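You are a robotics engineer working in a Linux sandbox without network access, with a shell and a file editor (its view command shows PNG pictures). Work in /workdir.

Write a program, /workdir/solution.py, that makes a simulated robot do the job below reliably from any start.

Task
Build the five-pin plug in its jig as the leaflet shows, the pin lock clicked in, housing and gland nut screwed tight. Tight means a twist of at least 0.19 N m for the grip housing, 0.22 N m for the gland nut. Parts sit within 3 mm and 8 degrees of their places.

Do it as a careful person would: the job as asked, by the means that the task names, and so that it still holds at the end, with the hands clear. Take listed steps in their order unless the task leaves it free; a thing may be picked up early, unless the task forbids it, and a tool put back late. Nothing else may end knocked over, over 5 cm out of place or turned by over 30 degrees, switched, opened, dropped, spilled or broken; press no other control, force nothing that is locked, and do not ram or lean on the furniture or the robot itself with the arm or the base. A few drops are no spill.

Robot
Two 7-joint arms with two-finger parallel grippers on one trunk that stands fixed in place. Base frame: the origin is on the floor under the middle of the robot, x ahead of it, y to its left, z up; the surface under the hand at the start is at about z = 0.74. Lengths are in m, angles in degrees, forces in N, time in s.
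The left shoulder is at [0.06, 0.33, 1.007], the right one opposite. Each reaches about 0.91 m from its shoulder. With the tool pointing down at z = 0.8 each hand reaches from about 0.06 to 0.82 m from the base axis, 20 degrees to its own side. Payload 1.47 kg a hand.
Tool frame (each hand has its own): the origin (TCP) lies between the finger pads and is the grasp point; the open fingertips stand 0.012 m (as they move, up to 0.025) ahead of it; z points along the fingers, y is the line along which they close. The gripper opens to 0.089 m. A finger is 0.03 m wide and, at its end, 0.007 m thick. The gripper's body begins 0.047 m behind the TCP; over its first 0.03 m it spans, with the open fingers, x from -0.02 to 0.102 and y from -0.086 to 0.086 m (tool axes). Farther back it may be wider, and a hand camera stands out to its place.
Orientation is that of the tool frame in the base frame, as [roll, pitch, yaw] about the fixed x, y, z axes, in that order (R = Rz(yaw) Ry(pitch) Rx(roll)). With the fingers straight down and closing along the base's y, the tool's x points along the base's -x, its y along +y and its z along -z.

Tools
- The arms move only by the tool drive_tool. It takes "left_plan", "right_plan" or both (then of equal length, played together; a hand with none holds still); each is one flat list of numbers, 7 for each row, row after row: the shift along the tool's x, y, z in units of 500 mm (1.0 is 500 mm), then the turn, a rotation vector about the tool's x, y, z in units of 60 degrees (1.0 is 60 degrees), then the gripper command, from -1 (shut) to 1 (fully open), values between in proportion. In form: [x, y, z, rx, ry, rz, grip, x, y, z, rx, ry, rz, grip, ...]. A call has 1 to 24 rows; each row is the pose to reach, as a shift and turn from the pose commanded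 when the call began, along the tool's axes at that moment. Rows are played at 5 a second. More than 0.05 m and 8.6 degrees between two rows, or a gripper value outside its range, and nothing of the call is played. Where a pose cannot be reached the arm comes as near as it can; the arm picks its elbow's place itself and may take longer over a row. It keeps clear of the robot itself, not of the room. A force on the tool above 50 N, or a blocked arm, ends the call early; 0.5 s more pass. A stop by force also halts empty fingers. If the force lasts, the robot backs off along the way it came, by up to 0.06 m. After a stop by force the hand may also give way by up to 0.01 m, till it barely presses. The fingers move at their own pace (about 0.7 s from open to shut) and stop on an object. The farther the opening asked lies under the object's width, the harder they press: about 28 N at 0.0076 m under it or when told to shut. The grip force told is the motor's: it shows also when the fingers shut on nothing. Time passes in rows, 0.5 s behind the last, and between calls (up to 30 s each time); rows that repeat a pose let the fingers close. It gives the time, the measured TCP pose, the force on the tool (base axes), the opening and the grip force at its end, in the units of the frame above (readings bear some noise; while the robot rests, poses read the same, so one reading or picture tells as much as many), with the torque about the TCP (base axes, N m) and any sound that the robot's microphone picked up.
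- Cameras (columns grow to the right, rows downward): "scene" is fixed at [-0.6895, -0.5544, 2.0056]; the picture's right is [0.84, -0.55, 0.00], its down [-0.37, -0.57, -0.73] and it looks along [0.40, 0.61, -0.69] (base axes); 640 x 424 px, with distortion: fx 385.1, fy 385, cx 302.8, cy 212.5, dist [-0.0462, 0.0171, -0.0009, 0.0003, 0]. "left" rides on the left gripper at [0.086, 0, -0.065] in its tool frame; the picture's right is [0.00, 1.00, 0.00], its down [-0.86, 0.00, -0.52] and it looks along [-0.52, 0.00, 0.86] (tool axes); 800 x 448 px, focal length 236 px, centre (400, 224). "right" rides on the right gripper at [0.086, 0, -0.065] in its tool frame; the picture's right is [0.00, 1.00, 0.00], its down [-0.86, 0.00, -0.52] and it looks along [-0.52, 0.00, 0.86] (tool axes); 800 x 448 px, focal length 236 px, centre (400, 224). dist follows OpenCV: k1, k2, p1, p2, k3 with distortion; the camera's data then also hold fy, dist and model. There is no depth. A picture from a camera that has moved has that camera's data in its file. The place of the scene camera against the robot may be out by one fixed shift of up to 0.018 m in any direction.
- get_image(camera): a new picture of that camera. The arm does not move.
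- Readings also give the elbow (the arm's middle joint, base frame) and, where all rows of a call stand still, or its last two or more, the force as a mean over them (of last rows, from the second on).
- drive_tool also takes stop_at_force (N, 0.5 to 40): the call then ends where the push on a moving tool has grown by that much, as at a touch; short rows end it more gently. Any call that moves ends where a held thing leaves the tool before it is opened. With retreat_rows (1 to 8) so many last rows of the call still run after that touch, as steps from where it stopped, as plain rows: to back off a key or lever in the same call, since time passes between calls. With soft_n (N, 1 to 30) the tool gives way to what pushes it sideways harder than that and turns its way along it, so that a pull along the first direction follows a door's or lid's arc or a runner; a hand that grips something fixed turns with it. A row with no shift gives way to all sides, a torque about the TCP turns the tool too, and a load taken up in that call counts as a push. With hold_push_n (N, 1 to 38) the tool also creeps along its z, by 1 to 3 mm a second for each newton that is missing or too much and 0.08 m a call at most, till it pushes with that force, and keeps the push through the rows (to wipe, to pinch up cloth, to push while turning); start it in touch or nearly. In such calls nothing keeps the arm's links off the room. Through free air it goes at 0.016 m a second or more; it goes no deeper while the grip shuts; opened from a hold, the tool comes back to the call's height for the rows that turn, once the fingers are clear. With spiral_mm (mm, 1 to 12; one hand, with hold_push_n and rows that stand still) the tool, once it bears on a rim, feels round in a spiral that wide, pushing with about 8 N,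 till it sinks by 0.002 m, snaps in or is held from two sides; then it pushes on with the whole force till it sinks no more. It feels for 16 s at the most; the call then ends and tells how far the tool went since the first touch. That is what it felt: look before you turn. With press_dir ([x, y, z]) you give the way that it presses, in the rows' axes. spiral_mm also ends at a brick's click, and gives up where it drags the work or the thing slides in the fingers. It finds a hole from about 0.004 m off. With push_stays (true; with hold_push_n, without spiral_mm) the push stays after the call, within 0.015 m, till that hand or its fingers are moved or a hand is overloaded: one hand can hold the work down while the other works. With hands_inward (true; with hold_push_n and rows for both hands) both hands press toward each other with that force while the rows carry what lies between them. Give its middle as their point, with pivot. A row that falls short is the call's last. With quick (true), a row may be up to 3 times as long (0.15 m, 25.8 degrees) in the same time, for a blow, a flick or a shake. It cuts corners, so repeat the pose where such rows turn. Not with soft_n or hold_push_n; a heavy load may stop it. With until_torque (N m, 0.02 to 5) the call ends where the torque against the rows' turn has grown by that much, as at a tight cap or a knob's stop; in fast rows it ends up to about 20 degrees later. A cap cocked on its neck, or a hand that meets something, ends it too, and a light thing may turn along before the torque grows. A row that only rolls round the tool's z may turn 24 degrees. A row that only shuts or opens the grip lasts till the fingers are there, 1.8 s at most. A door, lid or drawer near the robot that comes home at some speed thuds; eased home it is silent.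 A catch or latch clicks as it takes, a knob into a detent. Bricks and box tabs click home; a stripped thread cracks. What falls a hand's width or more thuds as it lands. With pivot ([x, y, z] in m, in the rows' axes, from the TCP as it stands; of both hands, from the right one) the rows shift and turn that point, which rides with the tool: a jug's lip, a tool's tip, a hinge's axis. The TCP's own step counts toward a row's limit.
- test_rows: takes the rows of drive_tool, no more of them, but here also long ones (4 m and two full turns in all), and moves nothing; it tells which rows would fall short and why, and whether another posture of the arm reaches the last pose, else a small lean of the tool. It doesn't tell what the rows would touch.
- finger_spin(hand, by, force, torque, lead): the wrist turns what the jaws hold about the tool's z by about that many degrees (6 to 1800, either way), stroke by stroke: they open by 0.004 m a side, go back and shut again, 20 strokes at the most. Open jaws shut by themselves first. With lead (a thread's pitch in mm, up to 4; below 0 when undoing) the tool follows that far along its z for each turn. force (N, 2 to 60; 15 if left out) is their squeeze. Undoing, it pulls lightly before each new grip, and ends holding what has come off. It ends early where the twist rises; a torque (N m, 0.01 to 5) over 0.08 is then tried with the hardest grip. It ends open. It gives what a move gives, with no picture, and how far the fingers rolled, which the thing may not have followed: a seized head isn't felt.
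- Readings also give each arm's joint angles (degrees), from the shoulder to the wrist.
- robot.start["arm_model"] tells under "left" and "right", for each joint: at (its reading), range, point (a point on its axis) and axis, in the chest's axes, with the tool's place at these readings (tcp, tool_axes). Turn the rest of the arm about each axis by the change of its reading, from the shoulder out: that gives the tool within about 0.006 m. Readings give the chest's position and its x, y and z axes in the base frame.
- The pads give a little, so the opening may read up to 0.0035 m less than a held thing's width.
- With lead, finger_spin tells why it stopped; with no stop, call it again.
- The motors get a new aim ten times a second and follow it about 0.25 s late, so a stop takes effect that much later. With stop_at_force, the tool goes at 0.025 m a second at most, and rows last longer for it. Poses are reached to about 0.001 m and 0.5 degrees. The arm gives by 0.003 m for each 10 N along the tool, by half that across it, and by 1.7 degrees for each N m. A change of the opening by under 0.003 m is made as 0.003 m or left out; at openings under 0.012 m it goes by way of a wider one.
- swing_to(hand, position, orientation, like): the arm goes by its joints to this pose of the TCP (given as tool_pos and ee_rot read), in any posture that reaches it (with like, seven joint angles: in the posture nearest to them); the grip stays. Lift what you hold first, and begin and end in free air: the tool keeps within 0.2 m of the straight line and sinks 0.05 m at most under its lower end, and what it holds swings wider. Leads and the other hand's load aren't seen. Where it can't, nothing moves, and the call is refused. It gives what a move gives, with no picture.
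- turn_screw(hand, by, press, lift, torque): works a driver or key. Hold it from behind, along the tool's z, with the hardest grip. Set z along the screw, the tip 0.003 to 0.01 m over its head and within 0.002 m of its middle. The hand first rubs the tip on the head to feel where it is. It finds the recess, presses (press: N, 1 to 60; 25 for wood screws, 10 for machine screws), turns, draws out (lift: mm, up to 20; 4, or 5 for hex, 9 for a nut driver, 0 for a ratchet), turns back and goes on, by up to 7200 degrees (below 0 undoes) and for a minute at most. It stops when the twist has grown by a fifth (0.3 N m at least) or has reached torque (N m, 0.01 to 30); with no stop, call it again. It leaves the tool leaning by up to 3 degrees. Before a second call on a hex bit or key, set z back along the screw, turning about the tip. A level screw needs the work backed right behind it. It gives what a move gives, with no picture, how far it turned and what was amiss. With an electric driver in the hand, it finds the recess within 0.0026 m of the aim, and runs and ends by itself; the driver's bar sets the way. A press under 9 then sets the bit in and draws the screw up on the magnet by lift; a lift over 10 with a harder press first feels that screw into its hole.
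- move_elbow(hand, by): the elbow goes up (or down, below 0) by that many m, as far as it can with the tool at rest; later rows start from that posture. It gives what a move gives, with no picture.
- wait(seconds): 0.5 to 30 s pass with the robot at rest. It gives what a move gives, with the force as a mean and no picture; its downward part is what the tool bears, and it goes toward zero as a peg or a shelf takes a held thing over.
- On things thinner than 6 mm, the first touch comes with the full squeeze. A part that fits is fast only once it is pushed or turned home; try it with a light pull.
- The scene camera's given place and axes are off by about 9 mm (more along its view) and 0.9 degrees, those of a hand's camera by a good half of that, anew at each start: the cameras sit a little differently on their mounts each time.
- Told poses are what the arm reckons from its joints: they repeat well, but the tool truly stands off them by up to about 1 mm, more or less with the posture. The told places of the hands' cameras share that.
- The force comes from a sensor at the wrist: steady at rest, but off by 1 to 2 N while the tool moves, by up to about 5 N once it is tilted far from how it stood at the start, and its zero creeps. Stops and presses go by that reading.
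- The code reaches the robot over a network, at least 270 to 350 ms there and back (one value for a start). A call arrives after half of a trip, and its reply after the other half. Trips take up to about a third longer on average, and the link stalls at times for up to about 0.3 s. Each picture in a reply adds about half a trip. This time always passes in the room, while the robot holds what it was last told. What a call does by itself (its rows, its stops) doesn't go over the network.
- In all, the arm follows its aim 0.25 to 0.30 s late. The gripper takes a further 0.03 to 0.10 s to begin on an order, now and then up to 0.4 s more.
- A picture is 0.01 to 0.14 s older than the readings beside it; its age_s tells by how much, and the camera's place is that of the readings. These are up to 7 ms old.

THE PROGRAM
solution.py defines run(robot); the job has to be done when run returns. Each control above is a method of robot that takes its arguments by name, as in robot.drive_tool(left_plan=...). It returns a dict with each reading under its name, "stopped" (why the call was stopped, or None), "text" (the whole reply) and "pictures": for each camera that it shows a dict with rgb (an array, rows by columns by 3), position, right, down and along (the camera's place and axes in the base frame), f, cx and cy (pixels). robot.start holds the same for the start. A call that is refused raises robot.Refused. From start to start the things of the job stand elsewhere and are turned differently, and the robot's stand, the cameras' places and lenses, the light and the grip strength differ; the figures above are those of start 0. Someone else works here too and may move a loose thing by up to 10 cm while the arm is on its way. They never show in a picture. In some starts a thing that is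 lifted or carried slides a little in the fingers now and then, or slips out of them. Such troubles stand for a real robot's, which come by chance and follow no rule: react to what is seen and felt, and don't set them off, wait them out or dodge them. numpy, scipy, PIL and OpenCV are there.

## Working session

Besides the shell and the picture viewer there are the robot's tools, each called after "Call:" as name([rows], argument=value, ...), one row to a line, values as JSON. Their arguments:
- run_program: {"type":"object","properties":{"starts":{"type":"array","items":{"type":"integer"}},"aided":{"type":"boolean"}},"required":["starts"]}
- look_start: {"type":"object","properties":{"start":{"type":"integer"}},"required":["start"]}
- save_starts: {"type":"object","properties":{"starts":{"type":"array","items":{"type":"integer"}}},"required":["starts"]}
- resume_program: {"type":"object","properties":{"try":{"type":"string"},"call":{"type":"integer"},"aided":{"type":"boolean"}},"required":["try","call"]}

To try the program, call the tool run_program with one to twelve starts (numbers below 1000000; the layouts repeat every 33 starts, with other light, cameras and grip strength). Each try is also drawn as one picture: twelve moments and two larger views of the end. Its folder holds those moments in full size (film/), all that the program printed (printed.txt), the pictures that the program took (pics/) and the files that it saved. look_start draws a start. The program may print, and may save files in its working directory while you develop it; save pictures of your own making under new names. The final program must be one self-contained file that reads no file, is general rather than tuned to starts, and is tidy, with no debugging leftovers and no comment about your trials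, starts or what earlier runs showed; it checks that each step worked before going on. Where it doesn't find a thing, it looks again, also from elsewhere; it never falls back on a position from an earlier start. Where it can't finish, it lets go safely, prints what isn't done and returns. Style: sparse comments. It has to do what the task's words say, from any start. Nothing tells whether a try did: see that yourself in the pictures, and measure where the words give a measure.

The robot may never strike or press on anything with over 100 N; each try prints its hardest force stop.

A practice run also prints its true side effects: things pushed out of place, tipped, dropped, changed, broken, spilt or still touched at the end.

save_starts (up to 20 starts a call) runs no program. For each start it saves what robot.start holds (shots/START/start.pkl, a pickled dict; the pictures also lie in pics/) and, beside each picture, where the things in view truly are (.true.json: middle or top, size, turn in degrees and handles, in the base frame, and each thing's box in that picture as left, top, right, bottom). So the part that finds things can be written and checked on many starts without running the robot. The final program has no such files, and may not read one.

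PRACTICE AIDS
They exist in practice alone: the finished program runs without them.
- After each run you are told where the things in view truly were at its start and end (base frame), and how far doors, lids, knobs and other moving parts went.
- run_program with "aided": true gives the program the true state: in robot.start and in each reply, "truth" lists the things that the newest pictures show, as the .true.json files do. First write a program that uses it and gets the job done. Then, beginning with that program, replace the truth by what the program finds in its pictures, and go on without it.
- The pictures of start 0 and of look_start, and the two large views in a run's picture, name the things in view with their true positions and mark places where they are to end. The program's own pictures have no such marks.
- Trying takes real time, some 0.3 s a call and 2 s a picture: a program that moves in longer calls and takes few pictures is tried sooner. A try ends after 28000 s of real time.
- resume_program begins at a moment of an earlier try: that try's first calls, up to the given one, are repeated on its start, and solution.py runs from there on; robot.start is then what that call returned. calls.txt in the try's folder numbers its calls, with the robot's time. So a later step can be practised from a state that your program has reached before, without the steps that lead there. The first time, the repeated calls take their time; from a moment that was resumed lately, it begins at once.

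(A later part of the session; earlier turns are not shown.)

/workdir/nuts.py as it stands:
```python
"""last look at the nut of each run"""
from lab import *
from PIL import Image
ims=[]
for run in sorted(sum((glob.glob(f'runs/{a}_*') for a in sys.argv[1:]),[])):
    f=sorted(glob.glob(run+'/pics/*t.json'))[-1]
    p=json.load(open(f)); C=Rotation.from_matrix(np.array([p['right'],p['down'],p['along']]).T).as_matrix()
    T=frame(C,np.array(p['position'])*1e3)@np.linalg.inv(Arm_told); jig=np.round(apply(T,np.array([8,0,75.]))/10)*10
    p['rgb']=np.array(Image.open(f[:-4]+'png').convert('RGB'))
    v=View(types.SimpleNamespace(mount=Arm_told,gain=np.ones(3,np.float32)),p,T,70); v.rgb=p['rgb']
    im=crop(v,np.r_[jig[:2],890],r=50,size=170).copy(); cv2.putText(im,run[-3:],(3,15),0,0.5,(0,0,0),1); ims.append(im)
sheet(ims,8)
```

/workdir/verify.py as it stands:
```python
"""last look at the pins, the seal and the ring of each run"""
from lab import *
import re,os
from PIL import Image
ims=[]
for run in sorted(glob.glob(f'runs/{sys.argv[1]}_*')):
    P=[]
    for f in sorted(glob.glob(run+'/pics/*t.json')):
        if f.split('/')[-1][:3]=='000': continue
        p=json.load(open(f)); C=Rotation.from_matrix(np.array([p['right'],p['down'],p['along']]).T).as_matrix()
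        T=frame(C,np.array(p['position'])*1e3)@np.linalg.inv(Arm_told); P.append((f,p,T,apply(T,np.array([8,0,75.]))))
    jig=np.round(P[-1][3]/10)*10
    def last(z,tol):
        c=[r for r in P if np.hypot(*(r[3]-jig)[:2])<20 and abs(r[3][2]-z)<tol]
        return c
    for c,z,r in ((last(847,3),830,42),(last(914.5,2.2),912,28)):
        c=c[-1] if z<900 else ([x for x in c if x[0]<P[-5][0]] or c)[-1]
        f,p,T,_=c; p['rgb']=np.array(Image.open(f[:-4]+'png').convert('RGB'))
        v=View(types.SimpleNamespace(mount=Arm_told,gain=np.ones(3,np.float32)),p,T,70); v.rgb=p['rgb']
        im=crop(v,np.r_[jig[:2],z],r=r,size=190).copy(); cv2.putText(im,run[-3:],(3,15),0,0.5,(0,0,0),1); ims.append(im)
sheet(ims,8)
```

Call:
run_program(starts=[282,283,284,285,286,287,288,289,290,291,292,293])

```text
start 282: the program ran to its end; ended at 954 s after 381 calls; force stops 0; side effects: none; picture: runs/068_start282/film.png
truly, at the start (base frame, m): front shell middle [0.539, 0.251, 0.774], turned -130.0 degrees; brass pin middle [0.7, 0.37, 0.783], turned -90.0 degrees; brass pin middle [0.7, 0.34, 0.783], turned -90.0 degrees; green-banded earth pin middle [0.7, 0.31, 0.785], turned -90.0 degrees; brass pin middle [0.7, 0.28, 0.783], turned -90.0 degrees; brass pin middle [0.7, 0.25, 0.783], turned -90.0 degrees; cord seal middle [0.466, -0.137, 0.75], turned -51.0 degrees; clamp ring middle [0.528, 0.005, 0.747], turned 70.0 degrees; pin lock middle [0.643, 0.23, 0.76], turned -117.0 degrees; grip housing middle [0.645, -0.074, 0.766], turned -107.0 degrees; gland nut middle [0.552, -0.31, 0.756], turned -162.0 degrees
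truly, at the end (base frame, m): front shell middle [0.628, 0.1, 0.786], turned -90.0 degrees; cord seal middle [0.63, 0.099, 0.908], turned -31.0 degrees; grip housing middle [0.63, 0.1, 0.855], turned 129.0 degrees; gland nut middle [0.63, 0.1, 0.909], turned 136.0 degrees; scrap tray middle [0.64, -0.58, 0.755], turned -90.0 degrees

start 283: the program ran to its end; ended at 1078 s after 406 calls; force stops 0; side effects: none; picture: runs/068_start283/film.png
truly, at the start (base frame, m): front shell middle [0.6, 0.139, 0.774], turned -104.0 degrees; brass pin middle [0.7, 0.27, 0.783], turned -90.0 degrees; brass pin middle [0.7, 0.24, 0.783], turned -90.0 degrees; green-banded earth pin middle [0.7, 0.21, 0.785], turned -90.0 degrees; brass pin middle [0.7, 0.18, 0.783], turned -90.0 degrees; brass pin middle [0.7, 0.15, 0.783], turned -90.0 degrees; cord seal middle [0.502, -0.055, 0.75], turned 177.0 degrees; clamp ring middle [0.409, -0.321, 0.747], turned 45.0 degrees; pin lock middle [0.485, -0.253, 0.76], turned -16.0 degrees; grip housing middle [0.666, -0.25, 0.766], turned 166.0 degrees; gland nut middle [0.643, -0.126, 0.756], turned 18.0 degrees; two-way adapter middle [0.568, 0.871, 0.749], turned 10.0 degrees
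truly, at the end (base frame, m): front shell middle [0.628, 0.0, 0.786], turned -89.0 degrees; cord seal middle [0.63, 0.0, 0.908], turned 176.0 degrees; clamp ring middle [0.63, 0.001, 0.914], turned 75.0 degrees; grip housing middle [0.63, 0.0, 0.855], turned -88.0 degrees; gland nut middle [0.63, 0.0, 0.909], turned 4.0 degrees

start 284: the program ran to its end; ended at 1049 s after 417 calls; force stops 0; side effects: none; picture: runs/068_start284/film.png
truly, at the start (base frame, m): front shell middle [0.534, 0.125, 0.774], turned 163.0 degrees; brass pin middle [0.7, 0.27, 0.783], turned -90.0 degrees; brass pin middle [0.7, 0.24, 0.783], turned -90.0 degrees; green-banded earth pin middle [0.7, 0.21, 0.785], turned -90.0 degrees; brass pin middle [0.7, 0.18, 0.783], turned -90.0 degrees; brass pin middle [0.7, 0.15, 0.783], turned -90.0 degrees; cord seal middle [0.414, -0.231, 0.75], turned -57.0 degrees; clamp ring middle [0.494, -0.016, 0.747], turned -160.0 degrees; pin lock middle [0.591, -0.123, 0.76], turned 155.0 degrees; grip housing middle [0.718, -0.242, 0.766], turned -76.0 degrees; gland nut middle [0.593, -0.247, 0.756], turned -95.0 degrees; two-way adapter middle [0.568, 0.871, 0.749], turned 10.0 degrees; brown mailer right inner wall middle [0.483, 1.006, 0.741], turned to 0.0 degrees (shut 90.0, open 0.0)
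truly, at the end (base frame, m): front shell middle [0.628, 0.0, 0.786], turned -91.0 degrees; cord seal middle [0.63, 0.0, 0.908], turned -15.0 degrees; clamp ring middle [0.63, 0.0, 0.914], turned -166.0 degrees; grip housing middle [0.63, 0.0, 0.855], turned 113.0 degrees; gland nut middle [0.63, 0.0, 0.909], turned -104.0 degrees; scrap tray middle [0.64, -0.68, 0.755], turned -90.0 degrees
truly, parts that move: brown mailer right inner wall turns from 90 (shut) to 0 (open) degrees: 0 at the start, 0 to 0 on the way, 0 at the end

start 285: the program ran to its end; ended at 1115 s after 444 calls; force stops 0; side effects: none; picture: runs/068_start285/film.png
truly, at the start (base frame, m): front shell middle [0.651, 0.274, 0.774], turned 142.0 degrees; brass pin middle [0.7, 0.17, 0.783], turned -90.0 degrees; brass pin middle [0.7, 0.14, 0.783], turned -90.0 degrees; green-banded earth pin middle [0.7, 0.11, 0.785], turned -90.0 degrees; brass pin middle [0.7, 0.08, 0.783], turned -90.0 degrees; brass pin middle [0.7, 0.05, 0.783], turned -90.0 degrees; cord seal middle [0.521, -0.304, 0.75], turned -64.0 degrees; clamp ring middle [0.575, -0.329, 0.747], turned 86.0 degrees; pin lock middle [0.699, -0.318, 0.76], turned -72.0 degrees; grip housing middle [0.516, -0.191, 0.766], turned 101.0 degrees; gland nut middle [0.449, -0.032, 0.756], turned -179.0 degrees; two-way adapter middle [0.568, 0.771, 0.749], turned 10.0 degrees; brown mailer right inner wall middle [0.483, 0.906, 0.741], turned to 0.0 degrees (shut 90.0, open 0.0); brown mailer right wall top middle [0.483, 0.94, 0.741], turned to 0.0 degrees (shut 90.0, open 0.0)
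truly, at the end (base frame, m): front shell middle [0.628, -0.1, 0.786], turned -89.0 degrees; cord seal middle [0.63, -0.1, 0.908], turned -66.0 degrees; clamp ring middle [0.63, -0.1, 0.914], turned 113.0 degrees; grip housing middle [0.63, -0.1, 0.855], turned -46.0 degrees; gland nut middle [0.63, -0.1, 0.909], turned 151.0 degrees; two-way adapter middle [0.568, 0.771, 0.749], turned 10.0 degrees
truly, parts that move: brown mailer right inner wall turns from 90 (shut) to 0 (open) degrees: 0 at the start, 0 to 0 on the way, 0 at the end; brown mailer right wall top turns from 90 (shut) to 0 (open) degrees: 0 at the start, 0 to 0 on the way, 0 at the end
While putting in the gland nut: the gland nut slipped out of the fingers

start 286: the program ran to its end; ended at 1012 s after 399 calls; force stops 0; side effects: none; picture: runs/068_start286/film.png
truly, at the start (base frame, m): front shell middle [0.511, 0.121, 0.774], turned -116.0 degrees; brass pin middle [0.7, 0.27, 0.783], turned -90.0 degrees; brass pin middle [0.7, 0.24, 0.783], turned -90.0 degrees; green-banded earth pin middle [0.7, 0.21, 0.785], turned -90.0 degrees; brass pin middle [0.7, 0.18, 0.783], turned -90.0 degrees; brass pin middle [0.7, 0.15, 0.783], turned -90.0 degrees; cord seal middle [0.508, -0.077, 0.75], turned 30.0 degrees; clamp ring middle [0.658, -0.177, 0.747], turned 25.0 degrees; pin lock middle [0.559, -0.312, 0.76], turned 165.0 degrees; grip housing middle [0.827, -0.325, 0.766], turned 139.0 degrees; gland nut middle [0.489, -0.184, 0.756], turned -126.0 degrees; two-way adapter middle [0.568, 0.871, 0.749], turned 10.0 degrees
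truly, at the end (base frame, m): front shell middle [0.628, 0.0, 0.786], turned -89.0 degrees; cord seal middle [0.63, 0.001, 0.908], turned 42.0 degrees; clamp ring middle [0.63, 0.001, 0.914], turned 24.0 degrees; grip housing middle [0.63, 0.0, 0.855], turned -79.0 degrees; gland nut middle [0.63, 0.0, 0.909], turned -120.0 degrees; scrap tray middle [0.64, -0.68, 0.755], turned -90.0 degrees

start 287: the program ran to its end; ended at 1031 s after 403 calls; force stops 0; side effects: none; picture: runs/068_start287/film.png
truly, at the start (base frame, m): front shell middle [0.599, 0.213, 0.774], turned 102.0 degrees; brass pin middle [0.7, 0.27, 0.783], turned -90.0 degrees; brass pin middle [0.7, 0.24, 0.783], turned -90.0 degrees; green-banded earth pin middle [0.7, 0.21, 0.785], turned -90.0 degrees; brass pin middle [0.7, 0.18, 0.783], turned -90.0 degrees; brass pin middle [0.7, 0.15, 0.783], turned -90.0 degrees; cord seal middle [0.387, -0.064, 0.75], turned -16.0 degrees; clamp ring middle [0.66, -0.318, 0.747], turned 35.0 degrees; pin lock middle [0.753, 0.008, 0.76], turned -100.0 degrees; grip housing middle [0.649, -0.205, 0.766], turned -155.0 degrees; gland nut middle [0.737, -0.107, 0.756], turned 64.0 degrees
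truly, at the end (base frame, m): front shell middle [0.628, 0.0, 0.786], turned -89.0 degrees; cord seal middle [0.631, 0.0, 0.908], turned -17.0 degrees; grip housing middle [0.63, 0.0, 0.855], turned -164.0 degrees; gland nut middle [0.63, 0.0, 0.909], turned 49.0 degrees; scrap tray middle [0.64, -0.68, 0.755], turned -90.0 degrees

start 288: the program ran to its end; ended at 1052 s after 432 calls; force stops 0; side effects: none; picture: runs/068_start288/film.png
truly, at the start (base frame, m): front shell middle [0.672, 0.441, 0.774], turned -5.0 degrees; brass pin middle [0.75, 0.32, 0.783], turned -90.0 degrees; brass pin middle [0.75, 0.29, 0.783], turned -90.0 degrees; green-banded earth pin middle [0.75, 0.26, 0.785], turned -90.0 degrees; brass pin middle [0.75, 0.23, 0.783], turned -90.0 degrees; brass pin middle [0.75, 0.2, 0.783], turned -90.0 degrees; cord seal middle [0.684, -0.157, 0.75], turned 44.0 degrees; clamp ring middle [0.787, -0.155, 0.747], turned -114.0 degrees; pin lock middle [0.563, -0.094, 0.76], turned 134.0 degrees; grip housing middle [0.779, -0.053, 0.766], turned -108.0 degrees; gland nut middle [0.508, 0.025, 0.756], turned -88.0 degrees
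truly, at the end (base frame, m): front shell middle [0.678, 0.05, 0.786], turned -89.0 degrees; cord seal middle [0.68, 0.05, 0.908], turned 64.0 degrees; grip housing middle [0.68, 0.05, 0.855], turned 89.0 degrees; gland nut middle [0.68, 0.05, 0.909], turned -173.0 degrees; scrap tray middle [0.69, -0.63, 0.755], turned -90.0 degrees
While putting in the front shell: the front shell slipped out of the fingers

start 289: the program ran to its end; ended at 1013 s after 420 calls; force stops 0; side effects: none; picture: runs/068_start289/film.png
truly, at the start (base frame, m): front shell middle [0.541, 0.32, 0.774], turned -150.0 degrees; brass pin middle [0.7, 0.32, 0.783], turned -90.0 degrees; brass pin middle [0.7, 0.29, 0.783], turned -90.0 degrees; green-banded earth pin middle [0.7, 0.26, 0.785], turned -90.0 degrees; brass pin middle [0.7, 0.23, 0.783], turned -90.0 degrees; brass pin middle [0.7, 0.2, 0.783], turned -90.0 degrees; cord seal middle [0.397, -0.154, 0.75], turned -35.0 degrees; clamp ring middle [0.556, -0.169, 0.747], turned 56.0 degrees; pin lock middle [0.536, -0.07, 0.76], turned -123.0 degrees; grip housing middle [0.739, -0.021, 0.766], turned 132.0 degrees; gland nut middle [0.743, -0.173, 0.756], turned 15.0 degrees
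truly, at the end (base frame, m): front shell middle [0.628, 0.05, 0.786], turned -91.0 degrees; cord seal middle [0.631, 0.049, 0.908], turned -33.0 degrees; grip housing middle [0.63, 0.049, 0.855], turned -116.0 degrees; gland nut middle [0.63, 0.049, 0.909], turned 1.0 degrees; scrap tray middle [0.64, -0.63, 0.755], turned -90.0 degrees
While putting in the gland nut: the gland nut slipped out of the fingers

start 290: the program ran to its end; ended at 1129 s after 454 calls; force stops 0; side effects: none; picture: runs/068_start290/film.png
truly, at the start (base frame, m): front shell middle [0.484, 0.064, 0.774], turned -99.0 degrees; brass pin middle [0.7, 0.22, 0.783], turned -90.0 degrees; brass pin middle [0.7, 0.19, 0.783], turned -90.0 degrees; green-banded earth pin middle [0.7, 0.16, 0.785], turned -90.0 degrees; brass pin middle [0.7, 0.13, 0.783], turned -90.0 degrees; brass pin middle [0.7, 0.1, 0.783], turned -90.0 degrees; cord seal middle [0.721, -0.242, 0.75], turned 131.0 degrees; clamp ring middle [0.448, -0.139, 0.747], turned 175.0 degrees; pin lock middle [0.572, -0.245, 0.76], turned -83.0 degrees; grip housing middle [0.706, -0.406, 0.766], turned -161.0 degrees; gland nut middle [0.73, -0.066, 0.756], turned -169.0 degrees; two-way adapter middle [0.568, 0.821, 0.749], turned 10.0 degrees; brown mailer right inner wall middle [0.483, 0.956, 0.741], turned to 0.0 degrees (shut 90.0, open 0.0); brown mailer right wall top middle [0.483, 0.99, 0.741], turned to 0.0 degrees (shut 90.0, open 0.0)
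truly, at the end (base frame, m): front shell middle [0.628, -0.05, 0.786], turned -91.0 degrees; cord seal middle [0.63, -0.05, 0.908], turned 146.0 degrees; clamp ring middle [0.63, -0.05, 0.914], turned 176.0 degrees; grip housing middle [0.63, -0.05, 0.855], turned 54.0 degrees; gland nut middle [0.63, -0.05, 0.909], turned -169.0 degrees; two-way adapter middle [0.568, 0.821, 0.749], turned 10.0 degrees; scrap tray middle [0.64, -0.73, 0.755], turned -90.0 degrees
truly, parts that move: brown mailer right inner wall turns from 90 (shut) to 0 (open) degrees: 0 at the start, 0 to 0 on the way, 0 at the end; brown mailer right wall top turns from 90 (shut) to 0 (open) degrees: 0 at the start, 0 to 0 on the way, 0 at the end
While putting in the cord seal: the cord seal slipped out of the fingers

start 291: the program ran to its end; ended at 938 s after 386 calls; force stops 0; side effects: none; picture: runs/068_start291/film.png
truly, at the start (base frame, m): front shell middle [0.744, 0.468, 0.774], turned -151.0 degrees; brass pin middle [0.7, 0.37, 0.783], turned -90.0 degrees; brass pin middle [0.7, 0.34, 0.783], turned -90.0 degrees; green-banded earth pin middle [0.7, 0.31, 0.785], turned -90.0 degrees; brass pin middle [0.7, 0.28, 0.783], turned -90.0 degrees; brass pin middle [0.7, 0.25, 0.783], turned -90.0 degrees; cord seal middle [0.74, -0.18, 0.75], turned -5.0 degrees; clamp ring middle [0.748, 0.027, 0.747], turned 29.0 degrees; pin lock middle [0.751, 0.125, 0.76], turned 15.0 degrees; grip housing middle [0.631, -0.11, 0.766], turned 132.0 degrees; gland nut middle [0.492, -0.199, 0.756], turned 157.0 degrees
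truly, at the end (base frame, m): front shell middle [0.628, 0.1, 0.786], turned -90.0 degrees; cord seal middle [0.63, 0.1, 0.908], turned 16.0 degrees; grip housing middle [0.63, 0.1, 0.855], turned -49.0 degrees; gland nut middle [0.63, 0.1, 0.909], turned 164.0 degrees; scrap tray middle [0.64, -0.58, 0.755], turned -90.0 degrees

start 292: the program ran to its end; ended at 1177 s after 453 calls; force stops 0; side effects: none; picture: runs/068_start292/film.png
truly, at the start (base frame, m): front shell middle [0.854, 0.293, 0.774], turned 58.0 degrees; brass pin middle [0.75, 0.27, 0.783], turned -90.0 degrees; brass pin middle [0.75, 0.24, 0.783], turned -90.0 degrees; green-banded earth pin middle [0.75, 0.21, 0.785], turned -90.0 degrees; brass pin middle [0.75, 0.18, 0.783], turned -90.0 degrees; brass pin middle [0.75, 0.15, 0.783], turned -90.0 degrees; cord seal middle [0.58, 0.012, 0.75], turned 17.0 degrees; clamp ring middle [0.763, -0.1, 0.747], turned -63.0 degrees; pin lock middle [0.703, -0.215, 0.76], turned -172.0 degrees; grip housing middle [0.479, -0.288, 0.766], turned 47.0 degrees; gland nut middle [0.572, 0.075, 0.756], turned -131.0 degrees
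truly, at the end (base frame, m): front shell middle [0.678, 0.0, 0.786], turned -89.0 degrees; clamp ring middle [0.68, 0.001, 0.914], turned -17.0 degrees; grip housing middle [0.68, 0.0, 0.855], turned -77.0 degrees; gland nut middle [0.68, 0.0, 0.909], turned -173.0 degrees

start 293: the program ran to its end; ended at 1054 s after 414 calls; force stops 0; side effects: none; picture: runs/068_start293/film.png
truly, at the start (base frame, m): front shell middle [0.627, 0.245, 0.774], turned -59.0 degrees; brass pin middle [0.7, 0.22, 0.783], turned -90.0 degrees; brass pin middle [0.7, 0.19, 0.783], turned -90.0 degrees; green-banded earth pin middle [0.7, 0.16, 0.785], turned -90.0 degrees; brass pin middle [0.7, 0.13, 0.783], turned -90.0 degrees; brass pin middle [0.7, 0.1, 0.783], turned -90.0 degrees; cord seal middle [0.759, -0.247, 0.75], turned -173.0 degrees; clamp ring middle [0.649, -0.285, 0.747], turned 75.0 degrees; pin lock middle [0.735, -0.157, 0.76], turned 100.0 degrees; grip housing middle [0.726, -0.458, 0.766], turned -4.0 degrees; gland nut middle [0.612, -0.418, 0.756], turned 75.0 degrees; two-way adapter middle [0.568, 0.821, 0.749], turned 10.0 degrees; brown mailer right inner wall middle [0.483, 0.956, 0.741], turned to 0.0 degrees (shut 90.0, open 0.0)
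truly, at the end (base frame, m): front shell middle [0.628, -0.05, 0.786], turned -89.0 degrees; brass pin middle [0.624, -0.035, 0.797], turned -83.0 degrees; brass pin middle [0.642, -0.04, 0.797], turned -41.0 degrees; green-banded earth pin middle [0.615, -0.05, 0.794], turned -41.0 degrees; brass pin middle [0.642, -0.058, 0.797], turned -117.0 degrees; brass pin middle [0.626, -0.064, 0.797], turned -50.0 degrees; clamp ring middle [0.631, -0.05, 0.914], turned 97.0 degrees; pin lock middle [0.63, -0.05, 0.833], turned -87.0 degrees; grip housing middle [0.63, -0.05, 0.855], turned 28.0 degrees; gland nut middle [0.63, -0.05, 0.909], turned 83.0 degrees; two-way adapter middle [0.568, 0.821, 0.749], turned 10.0 degrees; scrap tray middle [0.64, -0.73, 0.755], turned -90.0 degrees
truly, parts that move: brown mailer right inner wall turns from 90 (shut) to 0 (open) degrees: 0 at the start, 0 to 0 on the way, 0 at the end
```

```bash
cd /workdir && python3 verify.py 068; cp v/m.png v/m1.png; python3 nuts.py 068; python3 -c "
import cv2,numpy as np
a=cv2.imread('v/m1.png'); b=cv2.imread('v/m.png'); b=np.pad(b,((0,0),(0,a.shape[1]-b.shape[1]),(0,0))); cv2.imwrite('v/m.png',np.vstack([a,b]))"; cmp solution.py v/cand7.py && cmp solution.py runs/068_start293/solution.py && echo same; grep -n '#' solution.py | cut -c1-130
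```

```text
same
25:# ---------------------------------------------------------------- geometry
125:# ---------------------------------------------------------------- the hand
151:# ---------------------------------------------------------------- the things
284:# ---------------------------------------------------------------- seeing
614:# ---------------------------------------------------------------- moving
889:# ---------------------------------------------------------------- choosing poses
1058:# ---------------------------------------------------------------- the job
1124:    # ---- finding things
1325:    # ---- taking and putting down
1438:            # Things seldom swivel or slide upward; glints on a pin and shadows on the seal mimic small shifts.
1463:    # ---- putting in
1579:    # ---- clicking and screwing
1647:    # ---- the leaflet's steps
```

View /workdir/v/m.png

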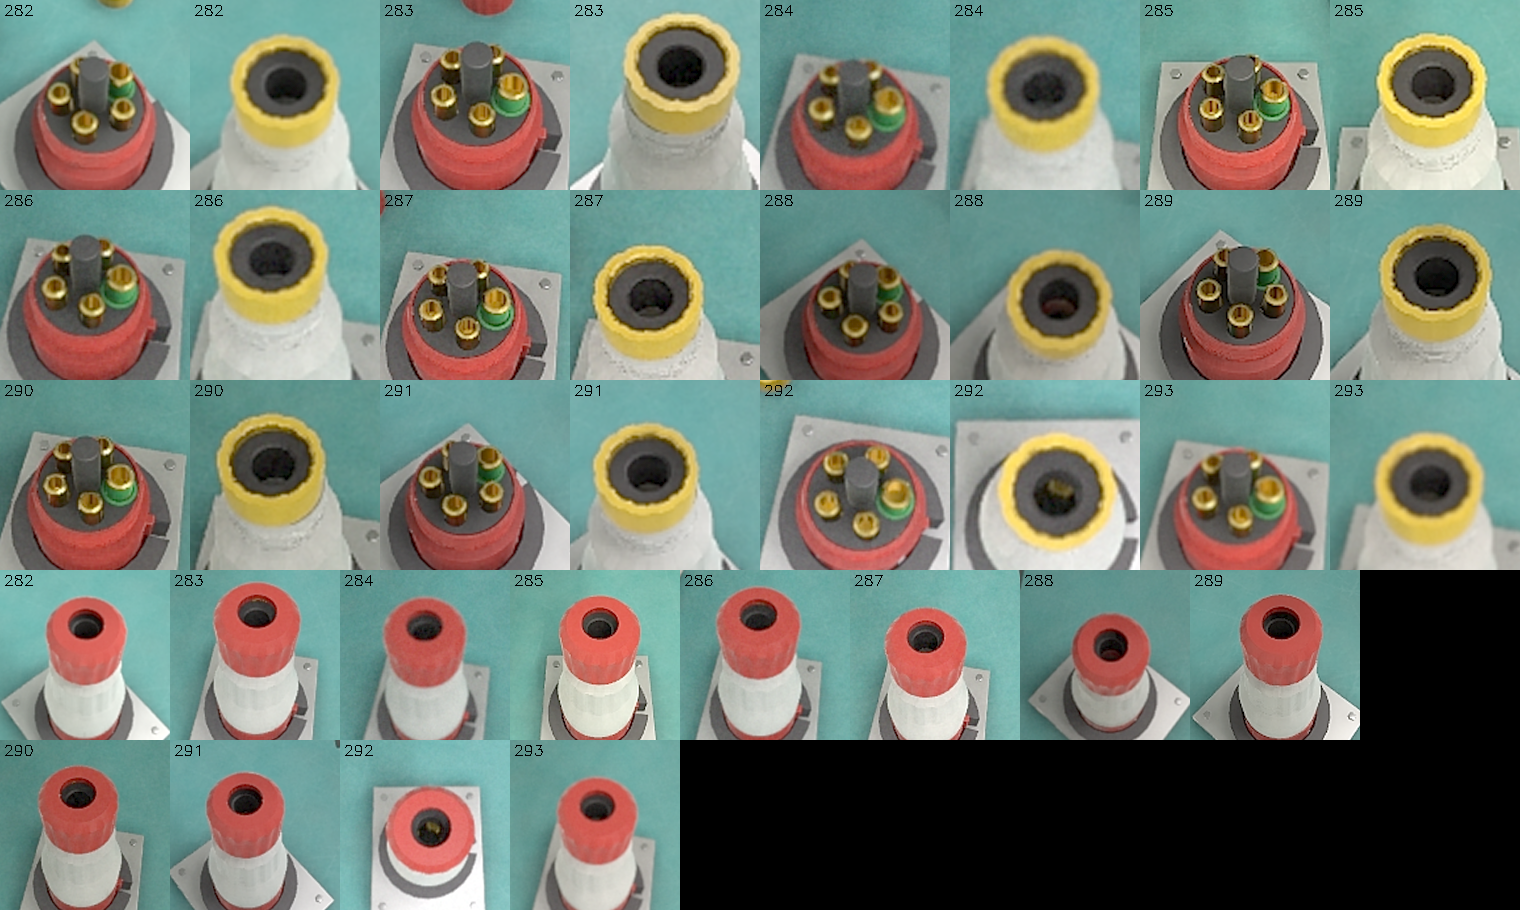

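```bash
cd /workdir && cmp solution.py v/cand7.py && echo same && python3 -m py_compile solution.py && wc -l solution.py && grep -nE "open\(|pickle|imread|imwrite|truth|np\.load|np\.save" solution.py; grep -n "#" solution.py | head -60; ls runs | tail -14
```

```text
same
1701 solution.py
25:# ---------------------------------------------------------------- geometry
125:# ---------------------------------------------------------------- the hand
151:# ---------------------------------------------------------------- the things
284:# ---------------------------------------------------------------- seeing
614:# ---------------------------------------------------------------- moving
889:# ---------------------------------------------------------------- choosing poses
1058:# ---------------------------------------------------------------- the job
1124:    # ---- finding things
1325:    # ---- taking and putting down
1438:            # Things seldom swivel or slide upward; glints on a pin and shadows on the seal mimic small shifts.
1463:    # ---- putting in
1579:    # ---- clicking and screwing
1647:    # ---- the leaflet's steps
067_start31
067_start5
068_start282
068_start283
068_start284
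068_start285
068_start286
068_start287
068_start288
068_start289
068_start290
068_start291
068_start292
068_start293
```

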